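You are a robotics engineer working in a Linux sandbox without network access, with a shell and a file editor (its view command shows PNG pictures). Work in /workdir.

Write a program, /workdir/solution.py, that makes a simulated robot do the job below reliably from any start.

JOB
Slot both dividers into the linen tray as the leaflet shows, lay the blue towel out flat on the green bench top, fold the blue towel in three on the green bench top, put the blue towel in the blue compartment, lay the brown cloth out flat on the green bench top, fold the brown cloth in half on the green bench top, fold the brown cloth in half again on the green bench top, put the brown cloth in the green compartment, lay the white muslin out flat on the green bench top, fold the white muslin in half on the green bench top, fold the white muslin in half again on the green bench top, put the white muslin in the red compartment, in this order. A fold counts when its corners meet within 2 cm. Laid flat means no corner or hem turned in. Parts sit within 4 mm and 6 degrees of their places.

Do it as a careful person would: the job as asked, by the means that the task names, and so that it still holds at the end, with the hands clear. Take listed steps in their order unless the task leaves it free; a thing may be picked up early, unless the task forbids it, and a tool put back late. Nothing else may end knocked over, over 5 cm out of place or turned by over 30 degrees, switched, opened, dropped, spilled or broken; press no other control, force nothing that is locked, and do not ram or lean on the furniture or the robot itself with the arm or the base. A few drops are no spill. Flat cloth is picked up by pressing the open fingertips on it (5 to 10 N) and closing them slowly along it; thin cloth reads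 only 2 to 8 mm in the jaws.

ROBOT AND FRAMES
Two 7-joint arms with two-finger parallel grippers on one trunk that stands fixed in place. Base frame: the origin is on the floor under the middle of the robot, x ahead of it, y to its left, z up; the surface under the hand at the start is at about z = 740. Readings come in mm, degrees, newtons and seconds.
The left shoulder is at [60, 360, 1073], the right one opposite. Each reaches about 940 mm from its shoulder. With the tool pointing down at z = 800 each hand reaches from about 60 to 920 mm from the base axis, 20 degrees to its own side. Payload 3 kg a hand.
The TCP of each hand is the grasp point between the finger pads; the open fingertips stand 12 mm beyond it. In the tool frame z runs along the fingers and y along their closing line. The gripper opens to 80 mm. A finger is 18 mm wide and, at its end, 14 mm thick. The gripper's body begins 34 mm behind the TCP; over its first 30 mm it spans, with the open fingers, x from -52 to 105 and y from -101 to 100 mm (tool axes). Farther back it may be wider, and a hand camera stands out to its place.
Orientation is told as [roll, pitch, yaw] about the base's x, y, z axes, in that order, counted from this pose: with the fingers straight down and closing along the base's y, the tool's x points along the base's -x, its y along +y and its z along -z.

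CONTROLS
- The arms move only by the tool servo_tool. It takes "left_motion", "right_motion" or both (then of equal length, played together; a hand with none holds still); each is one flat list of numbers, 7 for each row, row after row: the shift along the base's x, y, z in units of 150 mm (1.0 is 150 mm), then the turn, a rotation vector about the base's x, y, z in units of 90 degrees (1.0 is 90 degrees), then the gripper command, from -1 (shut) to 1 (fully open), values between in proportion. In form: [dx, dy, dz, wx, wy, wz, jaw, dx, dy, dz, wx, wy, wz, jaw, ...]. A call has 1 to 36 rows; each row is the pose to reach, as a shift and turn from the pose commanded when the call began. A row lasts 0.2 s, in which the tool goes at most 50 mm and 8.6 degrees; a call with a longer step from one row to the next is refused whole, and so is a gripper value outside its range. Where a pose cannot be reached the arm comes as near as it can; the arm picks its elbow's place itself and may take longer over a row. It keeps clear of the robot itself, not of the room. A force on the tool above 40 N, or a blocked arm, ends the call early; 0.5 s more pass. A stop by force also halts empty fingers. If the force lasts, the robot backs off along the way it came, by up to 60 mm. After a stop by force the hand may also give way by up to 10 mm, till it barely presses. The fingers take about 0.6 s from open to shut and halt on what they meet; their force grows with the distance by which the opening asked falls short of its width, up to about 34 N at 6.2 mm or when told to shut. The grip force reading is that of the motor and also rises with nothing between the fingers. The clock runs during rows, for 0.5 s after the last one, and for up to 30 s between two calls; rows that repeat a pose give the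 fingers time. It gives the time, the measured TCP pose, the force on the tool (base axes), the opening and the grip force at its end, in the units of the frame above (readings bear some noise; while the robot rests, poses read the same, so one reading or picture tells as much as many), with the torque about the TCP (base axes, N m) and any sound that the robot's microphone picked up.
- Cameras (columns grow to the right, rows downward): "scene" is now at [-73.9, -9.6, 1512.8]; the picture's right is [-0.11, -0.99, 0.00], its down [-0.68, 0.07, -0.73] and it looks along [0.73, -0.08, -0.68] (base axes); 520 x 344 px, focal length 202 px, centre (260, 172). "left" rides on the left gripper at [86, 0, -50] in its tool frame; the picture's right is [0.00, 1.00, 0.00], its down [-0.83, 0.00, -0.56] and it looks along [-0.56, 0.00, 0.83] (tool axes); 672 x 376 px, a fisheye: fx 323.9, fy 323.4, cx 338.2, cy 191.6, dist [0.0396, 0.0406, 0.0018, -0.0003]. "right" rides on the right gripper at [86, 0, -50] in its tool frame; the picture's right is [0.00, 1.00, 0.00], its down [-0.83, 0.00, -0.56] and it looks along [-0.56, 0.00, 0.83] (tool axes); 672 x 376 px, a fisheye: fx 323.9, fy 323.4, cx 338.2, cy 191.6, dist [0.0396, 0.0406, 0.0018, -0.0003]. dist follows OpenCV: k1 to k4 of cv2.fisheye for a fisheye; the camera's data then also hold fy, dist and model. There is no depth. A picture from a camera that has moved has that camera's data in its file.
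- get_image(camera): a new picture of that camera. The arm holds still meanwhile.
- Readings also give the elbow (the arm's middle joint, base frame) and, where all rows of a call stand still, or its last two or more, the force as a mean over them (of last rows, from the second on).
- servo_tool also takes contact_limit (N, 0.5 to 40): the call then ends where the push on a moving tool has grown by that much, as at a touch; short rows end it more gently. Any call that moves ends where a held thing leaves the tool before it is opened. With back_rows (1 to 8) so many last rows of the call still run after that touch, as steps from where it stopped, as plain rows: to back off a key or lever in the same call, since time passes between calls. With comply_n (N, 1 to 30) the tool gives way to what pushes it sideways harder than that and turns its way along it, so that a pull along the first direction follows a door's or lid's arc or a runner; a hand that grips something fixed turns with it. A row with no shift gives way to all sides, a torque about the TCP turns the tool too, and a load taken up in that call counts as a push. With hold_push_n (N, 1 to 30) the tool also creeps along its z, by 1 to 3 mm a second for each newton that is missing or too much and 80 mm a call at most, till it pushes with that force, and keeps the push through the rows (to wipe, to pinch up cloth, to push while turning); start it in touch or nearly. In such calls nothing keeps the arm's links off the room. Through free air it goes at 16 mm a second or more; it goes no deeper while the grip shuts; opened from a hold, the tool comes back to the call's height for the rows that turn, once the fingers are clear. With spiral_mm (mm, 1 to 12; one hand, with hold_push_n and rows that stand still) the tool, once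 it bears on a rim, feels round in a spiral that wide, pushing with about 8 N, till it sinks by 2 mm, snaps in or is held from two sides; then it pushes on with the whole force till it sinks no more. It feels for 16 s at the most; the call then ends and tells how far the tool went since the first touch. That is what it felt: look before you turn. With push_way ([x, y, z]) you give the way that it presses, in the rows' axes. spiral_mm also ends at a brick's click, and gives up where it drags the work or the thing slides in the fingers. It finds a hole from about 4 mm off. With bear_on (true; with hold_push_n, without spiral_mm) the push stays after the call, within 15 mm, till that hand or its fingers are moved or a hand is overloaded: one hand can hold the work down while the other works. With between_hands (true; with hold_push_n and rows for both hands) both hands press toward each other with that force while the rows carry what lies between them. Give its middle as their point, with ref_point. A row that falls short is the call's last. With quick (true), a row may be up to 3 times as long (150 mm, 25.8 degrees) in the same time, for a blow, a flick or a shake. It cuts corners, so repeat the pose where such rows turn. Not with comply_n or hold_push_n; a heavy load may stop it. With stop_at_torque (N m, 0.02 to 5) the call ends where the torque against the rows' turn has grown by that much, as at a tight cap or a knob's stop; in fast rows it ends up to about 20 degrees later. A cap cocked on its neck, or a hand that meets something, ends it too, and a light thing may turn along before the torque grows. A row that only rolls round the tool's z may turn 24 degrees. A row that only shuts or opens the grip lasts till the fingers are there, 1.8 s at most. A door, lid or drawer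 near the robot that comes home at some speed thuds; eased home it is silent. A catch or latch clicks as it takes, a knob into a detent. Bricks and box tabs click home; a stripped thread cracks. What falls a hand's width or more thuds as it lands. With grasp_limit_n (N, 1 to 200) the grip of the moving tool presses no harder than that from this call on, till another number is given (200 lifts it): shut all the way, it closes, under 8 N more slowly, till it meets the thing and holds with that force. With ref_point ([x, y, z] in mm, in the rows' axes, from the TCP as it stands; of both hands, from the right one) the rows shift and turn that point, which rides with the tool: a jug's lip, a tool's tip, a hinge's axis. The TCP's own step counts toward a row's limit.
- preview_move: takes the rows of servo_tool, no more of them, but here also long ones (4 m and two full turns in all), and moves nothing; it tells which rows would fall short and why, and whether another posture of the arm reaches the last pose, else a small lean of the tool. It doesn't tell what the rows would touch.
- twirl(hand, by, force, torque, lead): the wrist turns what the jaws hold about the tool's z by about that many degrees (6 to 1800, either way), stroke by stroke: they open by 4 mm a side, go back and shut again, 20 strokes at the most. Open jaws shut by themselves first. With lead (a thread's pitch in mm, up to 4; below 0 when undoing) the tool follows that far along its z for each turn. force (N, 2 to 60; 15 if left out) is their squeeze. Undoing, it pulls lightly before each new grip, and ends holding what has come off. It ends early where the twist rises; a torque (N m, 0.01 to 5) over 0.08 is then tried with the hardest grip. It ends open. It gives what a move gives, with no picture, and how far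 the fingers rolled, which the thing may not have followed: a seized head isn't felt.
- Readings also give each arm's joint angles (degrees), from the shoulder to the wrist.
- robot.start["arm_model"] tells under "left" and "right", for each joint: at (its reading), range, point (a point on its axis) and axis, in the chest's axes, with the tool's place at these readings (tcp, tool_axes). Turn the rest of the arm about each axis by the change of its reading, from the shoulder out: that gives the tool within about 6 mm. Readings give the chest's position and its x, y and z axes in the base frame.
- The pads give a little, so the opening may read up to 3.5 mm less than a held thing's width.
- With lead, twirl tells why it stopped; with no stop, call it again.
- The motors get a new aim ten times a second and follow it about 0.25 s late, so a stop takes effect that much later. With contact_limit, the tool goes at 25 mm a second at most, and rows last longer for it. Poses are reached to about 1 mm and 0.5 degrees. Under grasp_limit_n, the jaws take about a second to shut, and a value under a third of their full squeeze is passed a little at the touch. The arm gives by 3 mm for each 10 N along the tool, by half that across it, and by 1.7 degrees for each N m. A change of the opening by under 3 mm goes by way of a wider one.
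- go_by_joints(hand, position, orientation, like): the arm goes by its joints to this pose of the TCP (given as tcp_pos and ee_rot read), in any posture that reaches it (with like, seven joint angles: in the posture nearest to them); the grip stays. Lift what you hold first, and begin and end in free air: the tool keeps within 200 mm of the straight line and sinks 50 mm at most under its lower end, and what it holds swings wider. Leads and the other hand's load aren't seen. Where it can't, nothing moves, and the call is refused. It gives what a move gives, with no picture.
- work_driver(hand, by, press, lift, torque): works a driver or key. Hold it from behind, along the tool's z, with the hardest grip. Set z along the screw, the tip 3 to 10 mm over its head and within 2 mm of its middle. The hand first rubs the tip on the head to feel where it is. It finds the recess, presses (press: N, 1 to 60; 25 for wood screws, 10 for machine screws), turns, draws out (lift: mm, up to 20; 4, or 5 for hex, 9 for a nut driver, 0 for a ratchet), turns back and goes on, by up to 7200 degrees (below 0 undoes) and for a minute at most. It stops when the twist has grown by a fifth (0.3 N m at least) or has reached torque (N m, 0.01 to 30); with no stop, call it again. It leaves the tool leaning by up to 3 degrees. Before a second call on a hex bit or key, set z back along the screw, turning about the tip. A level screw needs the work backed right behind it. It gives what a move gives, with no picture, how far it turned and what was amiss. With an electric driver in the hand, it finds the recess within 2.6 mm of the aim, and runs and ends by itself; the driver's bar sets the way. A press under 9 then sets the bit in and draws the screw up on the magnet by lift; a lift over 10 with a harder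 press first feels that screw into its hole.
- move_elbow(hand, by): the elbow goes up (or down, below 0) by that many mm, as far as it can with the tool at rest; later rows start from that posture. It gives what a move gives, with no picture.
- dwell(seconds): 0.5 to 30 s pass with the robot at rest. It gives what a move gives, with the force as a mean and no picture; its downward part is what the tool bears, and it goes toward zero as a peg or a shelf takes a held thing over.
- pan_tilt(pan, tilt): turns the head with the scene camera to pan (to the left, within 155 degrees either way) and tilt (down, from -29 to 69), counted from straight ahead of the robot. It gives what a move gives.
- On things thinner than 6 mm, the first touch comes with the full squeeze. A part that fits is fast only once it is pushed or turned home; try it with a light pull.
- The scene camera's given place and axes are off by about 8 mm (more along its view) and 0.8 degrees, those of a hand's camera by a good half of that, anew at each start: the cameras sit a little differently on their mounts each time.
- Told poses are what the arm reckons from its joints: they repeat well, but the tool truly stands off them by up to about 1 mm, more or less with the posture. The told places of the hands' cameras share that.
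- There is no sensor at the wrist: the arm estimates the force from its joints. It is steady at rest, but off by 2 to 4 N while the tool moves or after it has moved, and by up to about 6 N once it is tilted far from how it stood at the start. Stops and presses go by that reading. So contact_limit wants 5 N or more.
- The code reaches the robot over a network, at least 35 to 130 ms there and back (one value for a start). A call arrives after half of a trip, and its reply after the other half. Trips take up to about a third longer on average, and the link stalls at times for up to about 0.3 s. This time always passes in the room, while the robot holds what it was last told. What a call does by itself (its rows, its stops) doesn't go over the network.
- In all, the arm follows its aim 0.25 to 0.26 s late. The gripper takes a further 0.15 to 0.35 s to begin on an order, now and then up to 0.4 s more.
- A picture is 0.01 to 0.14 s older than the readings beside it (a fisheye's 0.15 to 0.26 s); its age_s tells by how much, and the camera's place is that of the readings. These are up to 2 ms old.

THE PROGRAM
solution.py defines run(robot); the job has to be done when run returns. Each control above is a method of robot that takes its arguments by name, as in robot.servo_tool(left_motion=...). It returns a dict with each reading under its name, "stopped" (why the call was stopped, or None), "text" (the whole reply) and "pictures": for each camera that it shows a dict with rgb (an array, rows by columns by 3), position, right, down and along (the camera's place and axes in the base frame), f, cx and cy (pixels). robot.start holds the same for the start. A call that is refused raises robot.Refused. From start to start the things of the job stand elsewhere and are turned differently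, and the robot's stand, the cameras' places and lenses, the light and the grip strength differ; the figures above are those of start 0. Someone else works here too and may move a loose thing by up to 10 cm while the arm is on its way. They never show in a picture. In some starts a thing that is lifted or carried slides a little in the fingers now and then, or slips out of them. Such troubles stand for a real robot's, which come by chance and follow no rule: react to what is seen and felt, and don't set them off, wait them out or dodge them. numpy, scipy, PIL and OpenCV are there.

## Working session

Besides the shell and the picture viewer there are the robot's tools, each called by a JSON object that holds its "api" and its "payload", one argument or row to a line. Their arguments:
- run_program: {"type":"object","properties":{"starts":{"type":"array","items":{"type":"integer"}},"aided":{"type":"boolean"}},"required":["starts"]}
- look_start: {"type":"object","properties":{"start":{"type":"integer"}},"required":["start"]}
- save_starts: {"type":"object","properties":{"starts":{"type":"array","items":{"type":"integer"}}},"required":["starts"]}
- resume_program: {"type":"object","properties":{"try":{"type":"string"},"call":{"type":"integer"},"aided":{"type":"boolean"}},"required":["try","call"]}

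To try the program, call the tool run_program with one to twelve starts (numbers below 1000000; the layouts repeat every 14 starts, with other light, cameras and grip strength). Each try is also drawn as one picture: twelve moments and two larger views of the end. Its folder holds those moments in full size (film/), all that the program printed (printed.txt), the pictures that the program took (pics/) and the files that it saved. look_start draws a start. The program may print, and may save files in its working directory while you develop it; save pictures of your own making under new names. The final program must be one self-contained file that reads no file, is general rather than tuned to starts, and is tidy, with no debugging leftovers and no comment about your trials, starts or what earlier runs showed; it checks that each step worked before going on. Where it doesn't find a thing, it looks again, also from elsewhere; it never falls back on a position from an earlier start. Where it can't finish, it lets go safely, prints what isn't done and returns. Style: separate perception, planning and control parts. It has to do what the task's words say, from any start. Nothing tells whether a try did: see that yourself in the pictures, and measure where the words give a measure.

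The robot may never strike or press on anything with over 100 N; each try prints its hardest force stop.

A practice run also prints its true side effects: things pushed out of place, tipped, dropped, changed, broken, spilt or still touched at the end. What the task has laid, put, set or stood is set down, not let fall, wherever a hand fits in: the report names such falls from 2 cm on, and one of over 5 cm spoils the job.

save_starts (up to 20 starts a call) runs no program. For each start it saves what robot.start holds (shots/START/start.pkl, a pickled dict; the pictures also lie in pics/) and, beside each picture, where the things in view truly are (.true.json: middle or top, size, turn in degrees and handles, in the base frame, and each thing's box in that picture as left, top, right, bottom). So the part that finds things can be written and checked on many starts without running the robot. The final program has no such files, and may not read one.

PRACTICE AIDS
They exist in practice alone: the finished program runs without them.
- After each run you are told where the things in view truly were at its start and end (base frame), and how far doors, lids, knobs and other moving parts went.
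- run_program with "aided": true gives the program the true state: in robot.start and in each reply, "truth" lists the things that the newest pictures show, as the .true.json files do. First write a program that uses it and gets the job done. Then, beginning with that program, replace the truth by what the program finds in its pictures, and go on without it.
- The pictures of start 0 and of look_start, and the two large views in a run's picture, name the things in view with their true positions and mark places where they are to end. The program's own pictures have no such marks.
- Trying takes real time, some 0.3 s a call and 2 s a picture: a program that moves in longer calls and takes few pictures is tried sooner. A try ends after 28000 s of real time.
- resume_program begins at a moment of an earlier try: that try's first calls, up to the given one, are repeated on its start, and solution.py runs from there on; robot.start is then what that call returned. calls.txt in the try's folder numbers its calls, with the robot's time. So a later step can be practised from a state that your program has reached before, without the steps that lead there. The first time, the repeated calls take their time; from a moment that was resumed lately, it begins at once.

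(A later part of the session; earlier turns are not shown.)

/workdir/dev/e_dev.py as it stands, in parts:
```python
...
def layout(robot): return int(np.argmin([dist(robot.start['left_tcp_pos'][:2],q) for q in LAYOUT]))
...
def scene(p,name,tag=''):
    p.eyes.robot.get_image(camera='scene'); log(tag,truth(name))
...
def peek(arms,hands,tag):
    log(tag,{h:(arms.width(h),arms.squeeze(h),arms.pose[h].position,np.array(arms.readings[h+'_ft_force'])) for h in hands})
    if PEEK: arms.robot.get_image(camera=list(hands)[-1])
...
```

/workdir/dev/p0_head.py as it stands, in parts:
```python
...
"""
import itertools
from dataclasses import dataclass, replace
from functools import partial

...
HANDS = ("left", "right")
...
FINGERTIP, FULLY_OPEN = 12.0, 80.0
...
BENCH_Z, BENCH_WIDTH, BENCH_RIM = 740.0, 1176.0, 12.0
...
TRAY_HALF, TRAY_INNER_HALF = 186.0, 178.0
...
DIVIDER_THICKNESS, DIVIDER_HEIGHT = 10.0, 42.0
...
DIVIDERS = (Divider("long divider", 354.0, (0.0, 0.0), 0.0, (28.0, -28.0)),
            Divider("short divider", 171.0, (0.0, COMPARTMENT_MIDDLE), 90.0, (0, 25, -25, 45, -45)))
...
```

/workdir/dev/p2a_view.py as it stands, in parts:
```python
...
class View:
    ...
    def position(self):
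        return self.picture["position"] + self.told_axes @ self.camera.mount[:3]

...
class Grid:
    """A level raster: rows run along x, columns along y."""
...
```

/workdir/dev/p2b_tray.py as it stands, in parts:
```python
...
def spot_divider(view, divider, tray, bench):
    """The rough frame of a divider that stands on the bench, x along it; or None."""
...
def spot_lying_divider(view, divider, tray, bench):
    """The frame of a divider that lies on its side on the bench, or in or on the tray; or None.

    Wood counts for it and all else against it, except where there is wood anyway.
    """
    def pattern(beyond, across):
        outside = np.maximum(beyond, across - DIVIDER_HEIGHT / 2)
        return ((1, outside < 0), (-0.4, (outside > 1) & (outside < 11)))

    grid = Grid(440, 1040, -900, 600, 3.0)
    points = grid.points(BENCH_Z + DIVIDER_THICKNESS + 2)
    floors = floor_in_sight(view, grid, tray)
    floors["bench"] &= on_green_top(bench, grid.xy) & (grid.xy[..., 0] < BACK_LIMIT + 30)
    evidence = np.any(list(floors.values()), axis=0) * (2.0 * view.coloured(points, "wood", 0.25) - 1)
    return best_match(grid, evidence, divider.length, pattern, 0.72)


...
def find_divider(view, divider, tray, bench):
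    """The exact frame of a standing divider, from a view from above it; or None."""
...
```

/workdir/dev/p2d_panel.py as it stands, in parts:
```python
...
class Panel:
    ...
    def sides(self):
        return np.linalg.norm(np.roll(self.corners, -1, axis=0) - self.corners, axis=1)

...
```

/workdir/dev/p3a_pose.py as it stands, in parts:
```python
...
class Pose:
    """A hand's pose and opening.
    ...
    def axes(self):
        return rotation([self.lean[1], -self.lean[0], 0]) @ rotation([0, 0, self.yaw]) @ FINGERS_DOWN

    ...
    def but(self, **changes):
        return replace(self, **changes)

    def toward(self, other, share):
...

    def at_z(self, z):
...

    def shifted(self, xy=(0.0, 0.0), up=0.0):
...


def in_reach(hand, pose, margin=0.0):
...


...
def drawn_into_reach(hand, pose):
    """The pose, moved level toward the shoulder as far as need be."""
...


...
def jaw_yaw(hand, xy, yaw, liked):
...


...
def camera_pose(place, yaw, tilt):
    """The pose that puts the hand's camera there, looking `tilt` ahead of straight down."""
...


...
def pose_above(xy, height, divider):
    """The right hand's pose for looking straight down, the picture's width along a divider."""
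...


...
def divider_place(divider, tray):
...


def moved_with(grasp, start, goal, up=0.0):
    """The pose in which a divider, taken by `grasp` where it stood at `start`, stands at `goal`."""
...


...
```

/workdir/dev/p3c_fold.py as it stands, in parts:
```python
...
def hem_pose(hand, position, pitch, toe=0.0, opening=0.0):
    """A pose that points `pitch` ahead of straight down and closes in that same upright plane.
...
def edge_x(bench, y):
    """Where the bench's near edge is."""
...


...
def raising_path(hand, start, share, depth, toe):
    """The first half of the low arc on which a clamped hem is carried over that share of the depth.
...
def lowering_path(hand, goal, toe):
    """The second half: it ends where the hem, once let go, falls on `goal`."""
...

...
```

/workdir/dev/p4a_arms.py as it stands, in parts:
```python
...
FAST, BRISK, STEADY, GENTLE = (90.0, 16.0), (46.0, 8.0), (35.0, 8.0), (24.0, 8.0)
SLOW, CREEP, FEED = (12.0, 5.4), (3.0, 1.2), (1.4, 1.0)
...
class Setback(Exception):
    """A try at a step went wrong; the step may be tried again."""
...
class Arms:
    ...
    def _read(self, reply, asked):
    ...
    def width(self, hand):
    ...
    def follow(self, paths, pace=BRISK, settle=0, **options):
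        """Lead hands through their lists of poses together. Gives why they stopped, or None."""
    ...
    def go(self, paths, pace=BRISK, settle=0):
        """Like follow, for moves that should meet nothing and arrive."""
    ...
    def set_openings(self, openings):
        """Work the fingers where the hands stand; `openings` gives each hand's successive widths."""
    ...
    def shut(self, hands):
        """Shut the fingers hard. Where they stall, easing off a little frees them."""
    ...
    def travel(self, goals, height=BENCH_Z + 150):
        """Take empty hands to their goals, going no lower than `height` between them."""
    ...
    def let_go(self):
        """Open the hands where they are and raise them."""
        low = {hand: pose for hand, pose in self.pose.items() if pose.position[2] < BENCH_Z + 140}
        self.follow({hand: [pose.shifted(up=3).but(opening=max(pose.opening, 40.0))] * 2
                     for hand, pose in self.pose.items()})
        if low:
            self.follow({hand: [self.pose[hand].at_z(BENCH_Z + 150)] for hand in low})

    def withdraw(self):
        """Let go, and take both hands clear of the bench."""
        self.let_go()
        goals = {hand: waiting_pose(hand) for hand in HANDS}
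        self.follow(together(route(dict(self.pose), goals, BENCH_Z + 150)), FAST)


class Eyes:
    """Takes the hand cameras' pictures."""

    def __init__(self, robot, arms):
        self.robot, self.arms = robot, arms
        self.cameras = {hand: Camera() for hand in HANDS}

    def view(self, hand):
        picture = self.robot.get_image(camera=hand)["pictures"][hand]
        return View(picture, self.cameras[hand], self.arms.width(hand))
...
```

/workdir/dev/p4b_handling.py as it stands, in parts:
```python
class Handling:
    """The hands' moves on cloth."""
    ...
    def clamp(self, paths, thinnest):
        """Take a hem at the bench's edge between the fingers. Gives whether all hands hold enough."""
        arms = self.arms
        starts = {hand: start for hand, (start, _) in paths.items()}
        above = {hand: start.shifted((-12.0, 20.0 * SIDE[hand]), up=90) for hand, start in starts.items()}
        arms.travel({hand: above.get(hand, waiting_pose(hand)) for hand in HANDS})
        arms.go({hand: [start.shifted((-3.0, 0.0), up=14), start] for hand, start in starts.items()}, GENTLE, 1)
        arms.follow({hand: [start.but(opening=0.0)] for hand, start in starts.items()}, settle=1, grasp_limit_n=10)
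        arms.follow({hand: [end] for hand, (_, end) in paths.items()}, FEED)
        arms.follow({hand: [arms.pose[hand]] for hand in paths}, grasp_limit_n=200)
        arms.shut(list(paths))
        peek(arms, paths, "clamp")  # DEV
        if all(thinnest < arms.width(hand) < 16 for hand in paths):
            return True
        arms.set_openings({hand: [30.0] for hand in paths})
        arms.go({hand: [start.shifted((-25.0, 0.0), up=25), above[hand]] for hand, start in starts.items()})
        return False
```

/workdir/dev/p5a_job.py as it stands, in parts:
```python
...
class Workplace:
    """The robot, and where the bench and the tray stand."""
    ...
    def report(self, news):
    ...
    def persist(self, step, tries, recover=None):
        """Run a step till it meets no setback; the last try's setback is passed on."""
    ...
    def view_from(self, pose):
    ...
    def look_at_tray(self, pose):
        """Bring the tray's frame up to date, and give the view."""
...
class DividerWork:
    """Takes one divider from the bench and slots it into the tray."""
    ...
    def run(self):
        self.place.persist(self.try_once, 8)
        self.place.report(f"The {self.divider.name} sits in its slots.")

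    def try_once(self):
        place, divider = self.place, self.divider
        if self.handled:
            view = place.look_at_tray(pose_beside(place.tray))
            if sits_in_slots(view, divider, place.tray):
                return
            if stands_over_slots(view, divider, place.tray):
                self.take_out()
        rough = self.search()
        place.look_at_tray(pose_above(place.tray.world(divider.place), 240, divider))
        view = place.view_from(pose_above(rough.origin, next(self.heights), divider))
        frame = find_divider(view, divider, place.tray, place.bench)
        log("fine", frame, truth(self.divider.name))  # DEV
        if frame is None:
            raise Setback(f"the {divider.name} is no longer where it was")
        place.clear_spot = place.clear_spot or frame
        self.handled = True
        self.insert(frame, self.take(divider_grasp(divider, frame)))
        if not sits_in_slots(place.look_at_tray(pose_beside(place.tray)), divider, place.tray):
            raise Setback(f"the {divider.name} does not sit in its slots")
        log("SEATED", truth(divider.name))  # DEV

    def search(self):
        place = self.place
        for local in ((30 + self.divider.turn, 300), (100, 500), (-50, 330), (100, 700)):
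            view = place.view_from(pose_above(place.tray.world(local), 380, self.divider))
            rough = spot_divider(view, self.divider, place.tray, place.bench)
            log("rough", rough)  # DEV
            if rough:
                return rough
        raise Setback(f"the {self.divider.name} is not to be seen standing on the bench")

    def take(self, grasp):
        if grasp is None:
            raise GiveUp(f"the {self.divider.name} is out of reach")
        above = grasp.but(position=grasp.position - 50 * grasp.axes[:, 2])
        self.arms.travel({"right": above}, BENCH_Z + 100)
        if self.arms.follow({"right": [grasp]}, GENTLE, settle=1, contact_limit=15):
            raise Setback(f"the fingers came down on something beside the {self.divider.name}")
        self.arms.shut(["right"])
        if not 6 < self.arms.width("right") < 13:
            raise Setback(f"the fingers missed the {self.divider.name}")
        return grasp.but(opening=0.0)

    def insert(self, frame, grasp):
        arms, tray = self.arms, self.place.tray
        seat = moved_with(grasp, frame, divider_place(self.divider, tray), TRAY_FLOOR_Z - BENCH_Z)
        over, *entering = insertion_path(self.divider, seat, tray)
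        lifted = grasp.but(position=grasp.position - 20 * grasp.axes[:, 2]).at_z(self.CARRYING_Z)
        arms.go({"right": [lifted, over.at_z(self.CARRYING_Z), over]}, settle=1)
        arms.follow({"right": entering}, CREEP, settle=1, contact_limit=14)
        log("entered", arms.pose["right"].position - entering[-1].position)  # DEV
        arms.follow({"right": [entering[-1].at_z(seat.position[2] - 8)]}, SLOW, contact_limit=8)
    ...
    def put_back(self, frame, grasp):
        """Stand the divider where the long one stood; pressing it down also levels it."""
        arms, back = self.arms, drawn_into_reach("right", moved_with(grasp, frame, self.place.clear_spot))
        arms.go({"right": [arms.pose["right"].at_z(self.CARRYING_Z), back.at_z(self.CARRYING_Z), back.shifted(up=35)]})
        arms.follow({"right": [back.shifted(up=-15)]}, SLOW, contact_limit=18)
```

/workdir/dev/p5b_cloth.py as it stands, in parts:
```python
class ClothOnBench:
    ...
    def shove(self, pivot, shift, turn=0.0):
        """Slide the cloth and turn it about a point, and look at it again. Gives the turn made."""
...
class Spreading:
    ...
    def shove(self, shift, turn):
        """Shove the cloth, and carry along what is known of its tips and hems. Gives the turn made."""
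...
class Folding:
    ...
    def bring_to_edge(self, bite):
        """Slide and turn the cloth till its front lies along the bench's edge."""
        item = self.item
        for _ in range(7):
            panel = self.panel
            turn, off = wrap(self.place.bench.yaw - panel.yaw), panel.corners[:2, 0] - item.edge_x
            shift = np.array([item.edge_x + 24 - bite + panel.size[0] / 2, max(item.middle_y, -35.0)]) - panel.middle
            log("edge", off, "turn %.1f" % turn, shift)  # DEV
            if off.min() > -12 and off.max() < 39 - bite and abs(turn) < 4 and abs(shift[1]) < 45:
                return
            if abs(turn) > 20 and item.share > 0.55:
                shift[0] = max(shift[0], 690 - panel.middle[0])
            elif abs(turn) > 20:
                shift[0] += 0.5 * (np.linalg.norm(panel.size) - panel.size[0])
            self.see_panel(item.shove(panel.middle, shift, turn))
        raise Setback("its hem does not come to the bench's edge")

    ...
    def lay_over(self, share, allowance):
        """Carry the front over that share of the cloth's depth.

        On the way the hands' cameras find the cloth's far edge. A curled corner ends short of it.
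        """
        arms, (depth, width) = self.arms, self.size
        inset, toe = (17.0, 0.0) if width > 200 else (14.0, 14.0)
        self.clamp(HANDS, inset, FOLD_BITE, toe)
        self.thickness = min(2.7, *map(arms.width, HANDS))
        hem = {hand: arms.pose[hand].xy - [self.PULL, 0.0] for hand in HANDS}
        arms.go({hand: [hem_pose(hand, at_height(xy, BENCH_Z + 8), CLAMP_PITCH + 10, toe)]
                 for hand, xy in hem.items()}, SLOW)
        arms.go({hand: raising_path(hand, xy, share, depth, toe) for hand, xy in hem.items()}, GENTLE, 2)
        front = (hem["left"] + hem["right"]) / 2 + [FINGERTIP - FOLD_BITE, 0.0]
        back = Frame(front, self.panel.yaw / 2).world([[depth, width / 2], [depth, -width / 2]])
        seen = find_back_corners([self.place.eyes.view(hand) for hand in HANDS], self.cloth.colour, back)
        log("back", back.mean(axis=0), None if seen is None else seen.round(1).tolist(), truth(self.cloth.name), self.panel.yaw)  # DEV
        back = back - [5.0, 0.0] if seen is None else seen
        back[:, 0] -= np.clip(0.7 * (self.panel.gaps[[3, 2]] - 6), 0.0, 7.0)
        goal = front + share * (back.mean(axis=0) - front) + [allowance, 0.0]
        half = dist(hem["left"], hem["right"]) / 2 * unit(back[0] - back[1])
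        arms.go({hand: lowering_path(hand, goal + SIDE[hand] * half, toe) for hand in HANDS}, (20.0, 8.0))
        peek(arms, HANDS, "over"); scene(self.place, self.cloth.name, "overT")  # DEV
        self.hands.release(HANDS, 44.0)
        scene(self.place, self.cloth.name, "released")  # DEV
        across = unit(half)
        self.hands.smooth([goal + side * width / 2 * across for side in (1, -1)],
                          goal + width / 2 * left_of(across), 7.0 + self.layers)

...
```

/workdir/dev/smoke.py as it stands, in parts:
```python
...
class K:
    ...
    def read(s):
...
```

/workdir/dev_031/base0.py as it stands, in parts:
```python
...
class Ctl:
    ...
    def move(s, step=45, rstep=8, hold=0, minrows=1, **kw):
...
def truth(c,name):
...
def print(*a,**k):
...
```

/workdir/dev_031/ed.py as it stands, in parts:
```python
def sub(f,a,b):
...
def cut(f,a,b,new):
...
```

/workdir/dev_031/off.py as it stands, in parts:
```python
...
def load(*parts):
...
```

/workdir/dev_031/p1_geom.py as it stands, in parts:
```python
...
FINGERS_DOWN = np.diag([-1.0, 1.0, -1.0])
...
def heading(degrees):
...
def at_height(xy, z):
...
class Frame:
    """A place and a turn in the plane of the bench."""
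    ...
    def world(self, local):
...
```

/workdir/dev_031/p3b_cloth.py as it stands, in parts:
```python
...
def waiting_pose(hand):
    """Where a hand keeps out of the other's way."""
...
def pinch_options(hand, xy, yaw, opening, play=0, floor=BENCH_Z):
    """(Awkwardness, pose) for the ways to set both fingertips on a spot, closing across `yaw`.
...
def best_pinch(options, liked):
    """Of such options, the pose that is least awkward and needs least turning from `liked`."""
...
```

```bash
cd /workdir/dev; cat > /tmp/x.py <<'E'
from ed import *
sub('p2b_tray.py','pattern, 0.72)','pattern, 1.0)')
# ---- planning
open('p3d_fallen.py','w').write('''

# Standing a fallen divider up: how far it juts over the bench's edge, where, and the hand's pitch there
DIVIDER_OVERHANG, REGRASP_Y, REGRASP_PITCH = 16.0, -40.0, 72.0


def over_walls(frame, half_length, across, tray):
    """How much of an area lies over the tray's walls or the long divider's place.

    It reaches that far along the frame's x, and spans these distances to both of its sides.
    """
    area = Grid(-half_length, half_length, *across, 3.0).xy
    local = np.abs(tray.local(frame.world(np.array([area, -area]))))
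    out = local.max(axis=-1)
    return np.mean((out < TRAY_HALF + 2) & ((out > TRAY_INNER_HALF - 2) | (local[..., 1] < 7)))


def lying_grasp(divider, frame, tray):
    """The right hand's pose for taking a lying divider by its long edges.

    None if the upright hand does not reach it, or a finger finds no room.
    """
    yaw = jaw_yaw("right", frame.origin, frame.yaw, 135.0)
    grasps = (Pose(at_height(frame.origin + offset * heading(yaw), BENCH_Z + FINGERTIP), yaw, opening=60.0)
              for offset in divider.holds)
    return next((grasp for grasp in grasps if in_reach("right", grasp, 2.0) and grasp.xy[0] > 545
                 and over_walls(Frame(grasp.xy, yaw), 14.0, (22.0, 62.0), tray) == 0), None)


def freeing_path(divider, frame, tray):
    """The right hand's poses for sliding a lying divider the least way to where it can be taken; or None."""
    def slid(shift):
        return Frame(frame.origin + shift, frame.yaw)

    def jam(shift):
        return over_walls(slid(shift), divider.length / 2, (0.0, DIVIDER_HEIGHT / 2), tray)

    start = best_pinch(pinch_options("right", frame.origin, frame.yaw, 0.0, 90, BENCH_Z + 16), 135.0)
    shifts = (length * heading(way) for length in (20, 35, 55, 80, 110, 150, 200) for way in range(180, 540, 30))
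    for shift in shifts if start else ():
        if (all(lying_grasp(divider, slid(share * shift), tray) for share in (0.75, 1.0))
                and max(jam(share * shift) for share in (0.25, 0.5, 0.75, 1.0)) <= 1.5 * jam(0 * shift)):
            return [start, start.shifted(shift)]
    return None


def overhanging_place(bench):
    """The frame in which a lying divider juts over the bench's edge."""
    x = edge_x(bench, REGRASP_Y) - DIVIDER_OVERHANG + DIVIDER_HEIGHT / 2
    return Frame(np.array([x, REGRASP_Y]), bench.yaw + 90.0)


def overhang_grasp(divider, frame):
    """The right hand's pose for taking such a divider by its faces, and the pose in which it would stand."""
    xy = frame.world([divider.holds[0], 0.0])
    grasp = hem_pose("right", at_height(xy - [DIVIDER_HEIGHT / 2 - 2.5, 0.0], BENCH_Z + 9), REGRASP_PITCH, opening=40.0)
    return grasp, Pose(at_height(xy, BENCH_Z + DIVIDER_HEIGHT - 3), frame.yaw, opening=0.0)
''')
# ---- control
sub('p4a_arms.py','''        """Open the hands where they are and raise them."""
''','''        """Open the hands where they are, raise them, and free an arm that is stuck."""
''')
sub('p4a_arms.py','''            self.follow({hand: [self.pose[hand].at_z(BENCH_Z + 150)] for hand in low})
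''','''            self.follow({hand: [self.pose[hand].at_z(BENCH_Z + 150)] for hand in low})
        for hand in filter(self.is_wound_up, HANDS):
            self.unwind(hand)

    def is_wound_up(self, hand):
        """Whether the arm's wrist is bent backward, or a joint stands at its stop."""
        angles = np.array(self.readings[f"{hand}_joint angles"])
        log("joints", hand, angles)  # DEV
        return angles[5] < 0 or np.abs(angles[:, None] - self.robot.start["arm_model"][hand]["range"]).min() < 4

    def unwind(self, hand):
        """Take an arm to its waiting pose by its joints, in a posture like the one it began in."""
        pose = waiting_pose(hand).but(opening=self.pose[hand].opening)
        turn = Rotation.from_matrix(pose.axes @ FINGERS_DOWN.T).as_euler("xyz", degrees=True)
        with suppress(self.robot.Refused):
            self._read(self.robot.go_by_joints(hand=hand, position=pose.position.tolist(), orientation=turn.tolist(),
                                               like=list(self.robot.start[f"{hand}_joint angles"])), {hand: pose})
''')
sub('p0_head.py','import itertools\n','import itertools\nfrom contextlib import suppress\n')
sub('p4b_handling.py','''        arms.set_openings({hand: [30.0] for hand in paths})
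        arms.go({hand: [start.shifted((-25.0, 0.0), up=25), above[hand]] for hand, start in starts.items()})
        return False
''','''        self.leave_edge(list(paths))
        return False

    def leave_edge(self, hands):
        """Leave what juts over the bench's edge: open wide, and draw back before rising."""
        arms = self.arms
        arms.set_openings({hand: [FULLY_OPEN] for hand in hands})
        arms.go({hand: [arms.pose[hand].shifted((-55.0, 0.0), up=up) for up in (0, 110)] for hand in hands}, GENTLE)
''')
# ---- job
sub('p5a_job.py','self.place.persist(self.try_once, 8)','self.place.persist(self.try_once, 10)')
sub('p5a_job.py','''        rough = self.search()
        place.look_at_tray(pose_above(place.tray.world(divider.place), 240, divider))
        view = place.view_from(pose_above(rough.origin, next(self.heights), divider))
        frame = find_divider(view, divider, place.tray, place.bench)
        log("fine", frame, truth(self.divider.name))  # DEV
        if frame is None:
            raise Setback(f"the {divider.name} is no longer where it was")
''','''        rough = self.search()
        place.look_at_tray(pose_above(place.tray.world(divider.place), 240, divider))
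        frame = self.find_standing(rough)
        if frame is None:
            self.stand_up(rough)
            frame = self.find_standing(self.search())
        if frame is None:
            raise Setback(f"the {divider.name} does not stand")
''')
cut('p5a_job.py','    def search(self):','    def take(self, grasp):','''    def search(self):
        """Where the divider roughly is, standing or lying."""
        place, divider = self.place, self.divider
        for local in ((30 + divider.turn, 300), (0, 30), (100, 500), (-50, 330), (100, 700), (0, -200)):
            view = place.view_from(pose_above(place.tray.world(local), 380, divider))
            rough = (spot_divider(view, divider, place.tray, place.bench)
                     or spot_lying_divider(view, divider, place.tray, place.bench))
            log("rough", rough)  # DEV
            if rough:
                return rough
        raise Setback(f"the {divider.name} is not to be seen")

    def find_standing(self, rough):
        place = self.place
        view = place.view_from(pose_above(rough.origin, next(self.heights), self.divider))
        frame = find_divider(view, self.divider, place.tray, place.bench)
        log("fine", frame, truth(self.divider.name))  # DEV
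        return frame

    def find_lying(self, rough):
        place = self.place
        yaw = jaw_yaw("right", rough.origin, rough.yaw + 90.0, 90.0)
        view = place.view_from(camera_pose(at_height(rough.origin, BENCH_Z + 320), yaw, 3.0))
        frame = spot_lying_divider(view, self.divider, place.tray, place.bench)
        log("lying", frame, truth(self.divider.name))  # DEV
        if frame is None:
            raise Setback(f"the {self.divider.name} is no longer where it was")
        return frame

''')
open('p5a_job.py','a').write('''
    def stand_up(self, rough):
        """Stand a fallen divider up. Its faces can be taken only where it juts over the bench's edge."""
        arms, frame = self.arms, self.lay_at_edge(*self.take_lying(rough))
        grasp, standing = overhang_grasp(self.divider, frame)
        before = grasp.but(position=grasp.position - 40 * grasp.axes[:, 2])
        arms.travel({"right": before.shifted(up=90)})
        arms.go({"right": [before, grasp]}, GENTLE, settle=1)
        arms.follow({"right": [grasp.but(opening=0.0)]}, settle=2, grasp_limit_n=12)
        arms.follow({"right": [grasp.shifted((3.0, 0.0), up=18).but(opening=0.0)]}, CREEP)
        arms.follow({"right": [arms.pose["right"]]}, grasp_limit_n=200)
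        arms.shut(["right"])
        peek(arms, ["right"], "regrasp"); scene(self.place, self.divider.name, "regrasp")  # DEV
        if not 6 < arms.width("right") < 13:
            Handling(arms).leave_edge(["right"])
            raise Setback(f"the fingers missed the {self.divider.name} at the bench's edge")
        arms.go({"right": [standing.shifted((90.0, 0.0)).at_z(self.CARRYING_Z)]}, GENTLE)
        self.put_back(frame, standing)
        arms.let_go()
        self.place.report(f"The {self.divider.name} had fallen over, and is stood up.")

    def take_lying(self, rough):
        """Take a lying divider by its long edges, sliding it free if need be. Gives its frame and the grasp."""
        arms, divider, tray = self.arms, self.divider, self.place.tray
        for _ in range(4):
            frame = rough = self.find_lying(rough)
            grasp = lying_grasp(divider, frame, tray)
            path = None if grasp else freeing_path(divider, frame, tray)
            if path is None:
                break
            Handling(arms).shove({"right": path}, 12.0)
            rough = Frame(path[-1].xy, frame.yaw)
        if grasp is None:
            raise Setback(f"the {divider.name} lies where it cannot be taken")
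        arms.travel({"right": grasp.shifted(up=70)})
        arms.go({"right": [grasp.shifted(up=45)]}, GENTLE)
        self.touch_down(grasp)
        arms.shut(["right"])
        if abs(arms.width("right") - DIVIDER_HEIGHT) > 5:
            raise Setback(f"the fingers missed the lying {divider.name}")
        return frame, grasp

    def lay_at_edge(self, frame, grasp):
        """Lay the divider down so that it juts over the bench's edge. Gives its frame there."""
        arms, goal = self.arms, overhanging_place(self.place.bench)
        laid = moved_with(grasp, frame, goal)
        inside = laid.shifted((25.0, 0.0))
        arms.go({"right": [arms.pose["right"].at_z(self.CARRYING_Z), inside.shifted((60.0, 0.0)).at_z(self.CARRYING_Z),
                           inside.shifted(up=45), laid.shifted(up=12)]}, STEADY)
        self.touch_down(laid)
        arms.set_openings({"right": [62.0]})
        arms.go({"right": [arms.pose["right"].shifted(up=70)]})
        scene(self.place, self.divider.name, "laid at edge")  # DEV
        return goal

    def touch_down(self, pose):
        """Sink till the hand touches, and ease off, so that the fingers can move."""
        self.arms.follow({"right": [pose.shifted(up=-4)]}, SLOW, contact_limit=7)
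        self.arms.go({"right": [self.arms.pose["right"].shifted(up=1.5)]})
''')
sub('p5a_job.py','''arms, back = self.arms, drawn_into_reach("right", moved_with(grasp, frame, self.place.clear_spot))''','''arms, spot = self.arms, self.place.clear_spot or Frame(self.place.tray.world((0.0, 240.0)), self.place.tray.yaw)
        back = drawn_into_reach("right", moved_with(grasp, frame, spot))''')
# ---- cloth
sub('p5b_cloth.py','self.thickness = min(2.7, *map(arms.width, HANDS))','self.thickness = min(2.2, *map(arms.width, HANDS))')
sub('p5b_cloth.py','abs(turn) < 4 and abs(shift[1]) < 45:','abs(turn) < 4 and -45 < shift[1] < 22:')
E
PYTHONPATH=. python3 /tmp/x.py
cat > e_p.py <<'E'
def put_away(place, cloth): pass
_insert=DividerWork.insert; _done=[]
# layout -> (divider index, share of the way to the tray, extra shift, lean of the hand)
DROPS={0:(0,0.0,(0,20),(0,12)),1:(1,0.0,(0,0),(-14,0)),2:(0,0.75,(0,0),(0,10)),3:(1,0.55,(0,0),(10,0)),4:(1,1.0,(-60,0),(-12,0)),5:(0,0.0,(0,70),(0,14)),
       6:(1,0.3,(-120,40),(12,0)),8:(0,0.35,(0,0),(0,-10)),9:(1,0.0,(10,0),(10,0)),10:(0,1.0,(0,-50),(0,-12))}
def insert(self,frame,grasp):
    d=DROPS.get(layout(self.arms.robot))
    if d and not _done and DIVIDERS[d[0]] is self.divider:
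        _done.append(1); arms,tray=self.arms,self.place.tray
        seat = moved_with(grasp, frame, divider_place(self.divider, tray), 6).at_z(870)
        lifted = grasp.but(position=grasp.position - 20 * grasp.axes[:, 2]).at_z(870)
        at=lifted.toward(seat,d[1]).shifted(d[2]); at=drawn_into_reach("right",at.but(lean=np.array(at.lean)+d[3]))
        arms.go({"right":[lifted,at]}); arms.set_openings({"right":[40.0]})
        scene(self.place,self.divider.name,"DROPPED")
        raise Setback("test drop")
    return _insert(self,frame,grasp)
DividerWork.insert=insert
_survey=Workplace.survey
def survey(self):
    _survey(self); k=layout(self.arms.robot); arms=self.arms
    if k in (0,1,2,3):
        y=(-205,-225,-250,-290)[k]
        try:
            xy=np.array([455.0,y])
            arms.travel({"right":hem_pose("right",at_height(xy+[50,-20],850),55)})
            for p in [hem_pose("right",at_height(xy+[60,0],800),55),hem_pose("right",at_height(xy,800),65)]+[q.shifted(up=50) for q in raising_path("right",xy,2/3,415,0)+lowering_path("right",xy+[280,0],0)]:
                arms.go({"right":[p]},GENTLE); log("J",np.array(arms.readings["right_joint angles"]),arms.readings["text"][:0])
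        except Setback as s:
            log("SETBACK wrist test",s,np.array(arms.readings["right_joint angles"]),arms.readings["text"][:300])
            arms.let_go()
        if k==0: arms.unwind("right")
        log("J end",np.array(arms.readings["right_joint angles"]))
Workplace.survey=survey
E
cd ..; dev/build.sh e_dev.py e_p.py; cat > /tmp/t.py <<'E'
exec(open('/workdir/dev/off.py').read())
def log(*a): pass
load('p0_head','p1_geom','p2a_view','p2b_tray','p2c_cloth','p2d_panel','p3a_pose','p3b_cloth','p3c_fold','p3d_fallen')
np.set_printoptions(precision=1,suppress=True)
tray=Frame(np.array([756.,-575.]),0.0); bench=Frame(np.array([540.,392.]),0.0)
for di,f in ((0,Frame(np.array([717.,-353]),5)),(1,Frame(np.array([929.,-253]),54)),(1,Frame(np.array([850.,-480]),88)),(1,Frame(np.array([660.,-430]),0)),(0,Frame(np.array([756.,-560]),1)),(0,Frame(np.array([756.,-420]),1)),(0,Frame(np.array([756.,-400]),20))):
    t=time.time(); g=lying_grasp(DIVIDERS[di],f,tray); p=None if g else freeing_path(DIVIDERS[di],f,tray)
    print(di,f,g and g.vector,p and [q.vector for q in p],'%.1f'%(time.time()-t))
g,s=overhang_grasp(DIVIDERS[0],overhanging_place(bench)); print(g.vector,s.vector, g.position+12*g.axes[:,2]-7*np.array([np.cos(1.257),0,np.sin(1.257)]))
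E
python3 /tmp/t.py
```

```text
2678 ../solution.py
0 Frame(origin=array([ 717., -353.]), yaw=5) None [array([ 717., -353.,  768.,  185.,    0.,    0.,    0.]), array([ 717., -318.,  768.,  185.,    0.,    0.,    0.])] 0.0
1 Frame(origin=array([ 929., -253.]), yaw=54) None [array([ 929. , -253. ,  771. ,  204. ,   32. ,   14.2,    0. ]), array([ 849. , -253. ,  771. ,  204. ,   32. ,   14.2,    0. ])] 0.0
1 Frame(origin=array([ 850., -480.]), yaw=88) None [array([ 850. , -480. ,  768.7,  103. ,    1.1,   -4.9,    0. ]), array([ 830. , -480. ,  768.7,  103. ,    1.1,   -4.9,    0. ])] 0.0
1 Frame(origin=array([ 660., -430.]), yaw=0) None [array([ 660., -430.,  768.,  180.,    0.,    0.,    0.]), array([ 660., -485.,  768.,  180.,    0.,    0.,    0.])] 0.0
0 Frame(origin=array([ 756., -560.]), yaw=1) [ 728.  -560.5  752.   181.     0.     0.    60. ] None 0.0
0 Frame(origin=array([ 756., -420.]), yaw=1) None [array([ 756., -420.,  768.,  181.,    0.,    0.,    0.]), array([ 756., -475.,  768.,  181.,    0.,    0.,    0.])] 0.0
0 Frame(origin=array([ 756., -400.]), yaw=20) [ 782.3 -390.4  752.    20.     0.     0.    60. ] None 0.0
[514.5 -12.  749.   90.   72.    0.   40. ] [533. -12. 779.  90.   0.   0.   0.] [523.8 -12.  738.6]
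```

```bash
cd /workdir; ls dev; wc -l dev/p*.py; cat dev/build.sh; cat dev/e_p.py; cat dev/e_dev.py
```

```text
base0.py
build.sh
bycall.py
ds.py
e_a.py
e_cal.py
e_dev.py
e_div.py
e_f.py
e_g.py
e_h.py
e_i.py
e_j.py
e_k.py
e_lib.py
e_m.py
e_n.py
e_p.py
e_sq.py
ed.py
final_036.py
harness.py
kinks.py
lg.sh
mkcal.py
mkds.py
mont.py
off.py
offcal.py
p0_head.py
p1_geom.py
p2a_view.py
p2b_tray.py
p2c_cloth.py
p2d_panel.py
p3a_pose.py
p3b_cloth.py
p3c_fold.py
p3d_fallen.py
p4a_arms.py
p4b_handling.py
p5a_job.py
p5b_cloth.py
pk.sh
seq.py
sm.sh
smoke.py
solution_035.py
t_back.py
t_back2.py
t_cal.py
t_cal2.py
t_cal3.py
t_cf.py
t_chk.py
t_chk2.py
t_chk3.py
t_col.py
t_div.py
t_div2.py
t_ear.py
t_f1.py
t_fine.py
t_flat.py
t_fold.py
t_fv.py
t_ly.py
t_neat.py
t_over.py
t_pair.py
t_pair2.py
t_seg.py
t_sit.py
t_st.py
t_tip.py
t_tray.py
tl.py
    78 dev/p0_head.py
    68 dev/p1_geom.py
   201 dev/p2a_view.py
   240 dev/p2b_tray.py
   176 dev/p2c_cloth.py
   138 dev/p2d_panel.py
   214 dev/p3a_pose.py
   219 dev/p3b_cloth.py
   190 dev/p3c_fold.py
    57 dev/p3d_fallen.py
   168 dev/p4a_arms.py
   103 dev/p4b_handling.py
   240 dev/p5a_job.py
   488 dev/p5b_cloth.py
  2580 total
#!/bin/bash
# build.sh EXPERIMENT.py  -> development build;  build.sh final -> clean file
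cd /workdir/dev
if [ "$1" = final ]; then cat p[0-9]*.py | grep -v '# DEV$' > ../solution.py
else (cat p[0-9]*.py | sed 's/^def run(robot)/def main(robot)/'; cat harness.py; cat "$@" </dev/null) > ../solution.py; fi
python3 -m py_compile ../solution.py && wc -l ../solution.py
def put_away(place, cloth): pass
_insert=DividerWork.insert; _done=[]
# layout -> (divider index, share of the way to the tray, extra shift, lean of the hand)
DROPS={0:(0,0.0,(0,20),(0,12)),1:(1,0.0,(0,0),(-14,0)),2:(0,0.75,(0,0),(0,10)),3:(1,0.55,(0,0),(10,0)),4:(1,1.0,(-60,0),(-12,0)),5:(0,0.0,(0,70),(0,14)),
       6:(1,0.3,(-120,40),(12,0)),8:(0,0.35,(0,0),(0,-10)),9:(1,0.0,(10,0),(10,0)),10:(0,1.0,(0,-50),(0,-12))}
def insert(self,frame,grasp):
    d=DROPS.get(layout(self.arms.robot))
    if d and not _done and DIVIDERS[d[0]] is self.divider:
        _done.append(1); arms,tray=self.arms,self.place.tray
        seat = moved_with(grasp, frame, divider_place(self.divider, tray), 6).at_z(870)
        lifted = grasp.but(position=grasp.position - 20 * grasp.axes[:, 2]).at_z(870)
        at=lifted.toward(seat,d[1]).shifted(d[2]); at=drawn_into_reach("right",at.but(lean=np.array(at.lean)+d[3]))
        arms.go({"right":[lifted,at]}); arms.set_openings({"right":[40.0]})
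        scene(self.place,self.divider.name,"DROPPED")
        raise Setback("test drop")
    return _insert(self,frame,grasp)
DividerWork.insert=insert
_survey=Workplace.survey
def survey(self):
    _survey(self); k=layout(self.arms.robot); arms=self.arms
    if k in (0,1,2,3):
        y=(-205,-225,-250,-290)[k]
        try:
            xy=np.array([455.0,y])
            arms.travel({"right":hem_pose("right",at_height(xy+[50,-20],850),55)})
            for p in [hem_pose("right",at_height(xy+[60,0],800),55),hem_pose("right",at_height(xy,800),65)]+[q.shifted(up=50) for q in raising_path("right",xy,2/3,415,0)+lowering_path("right",xy+[280,0],0)]:
                arms.go({"right":[p]},GENTLE); log("J",np.array(arms.readings["right_joint angles"]),arms.readings["text"][:0])
        except Setback as s:
            log("SETBACK wrist test",s,np.array(arms.readings["right_joint angles"]),arms.readings["text"][:300])
            arms.let_go()
        if k==0: arms.unwind("right")
        log("J end",np.array(arms.readings["right_joint angles"]))
Workplace.survey=survey
LAYOUT=[(500.5,125.8),(649.6,164.5),(479.3,75.6),(406.3,58.1),(554.2,154.3),(605.7,121.4),(549.4,37.2),(477.4,80.9),(623.3,107.9),(582.6,138.3),(481.6,61.6),(532.2,137.7),(480.0,70.7),(406.4,56.1)]
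def layout(robot): return int(np.argmin([dist(robot.start['left_tcp_pos'][:2],q) for q in LAYOUT]))
X,Y=np.eye(2)
def scene(p,name,tag=''):
    p.eyes.robot.get_image(camera='scene'); log(tag,truth(name))
def feasible(p,paths):
    a=p.arms; rows=a._rows(paths,(400,60),0)
    r=a.robot.preview_move(**{h+'_motion':a._motion(h,rows[:,i]) for i,h in enumerate(paths)})
    ok='fall short' not in r['text']
    if not ok: log('preview',r['text'][:240].replace('\n',' '))
    return ok
def label(cloth,tip):
    K=truth(cloth.name,'own_corners')
    if K is None: return None
    d=np.linalg.norm(K[:,:2]-tip.xy,axis=1); i=int(np.argmin(d))
    return i if d[i]<14 and K[i][2]<765 else None
def cams(p,name,tag,hands=HANDS):
    for h in hands: p.eyes.view(h)
    scene(p,name,tag)
PEEK=False
def peek(arms,hands,tag):
    log(tag,{h:(arms.width(h),arms.squeeze(h),arms.pose[h].position,np.array(arms.readings[h+'_ft_force'])) for h in hands})
    if PEEK: arms.robot.get_image(camera=list(hands)[-1])
def foldgap(cloth):
    K=truth(cloth.name,'own_corners')
    return None if K is None else [round(dist(K[i],K[j])) for i,j in ((0,1),(2,3),(1,2),(3,0),(0,2),(1,3))]
```

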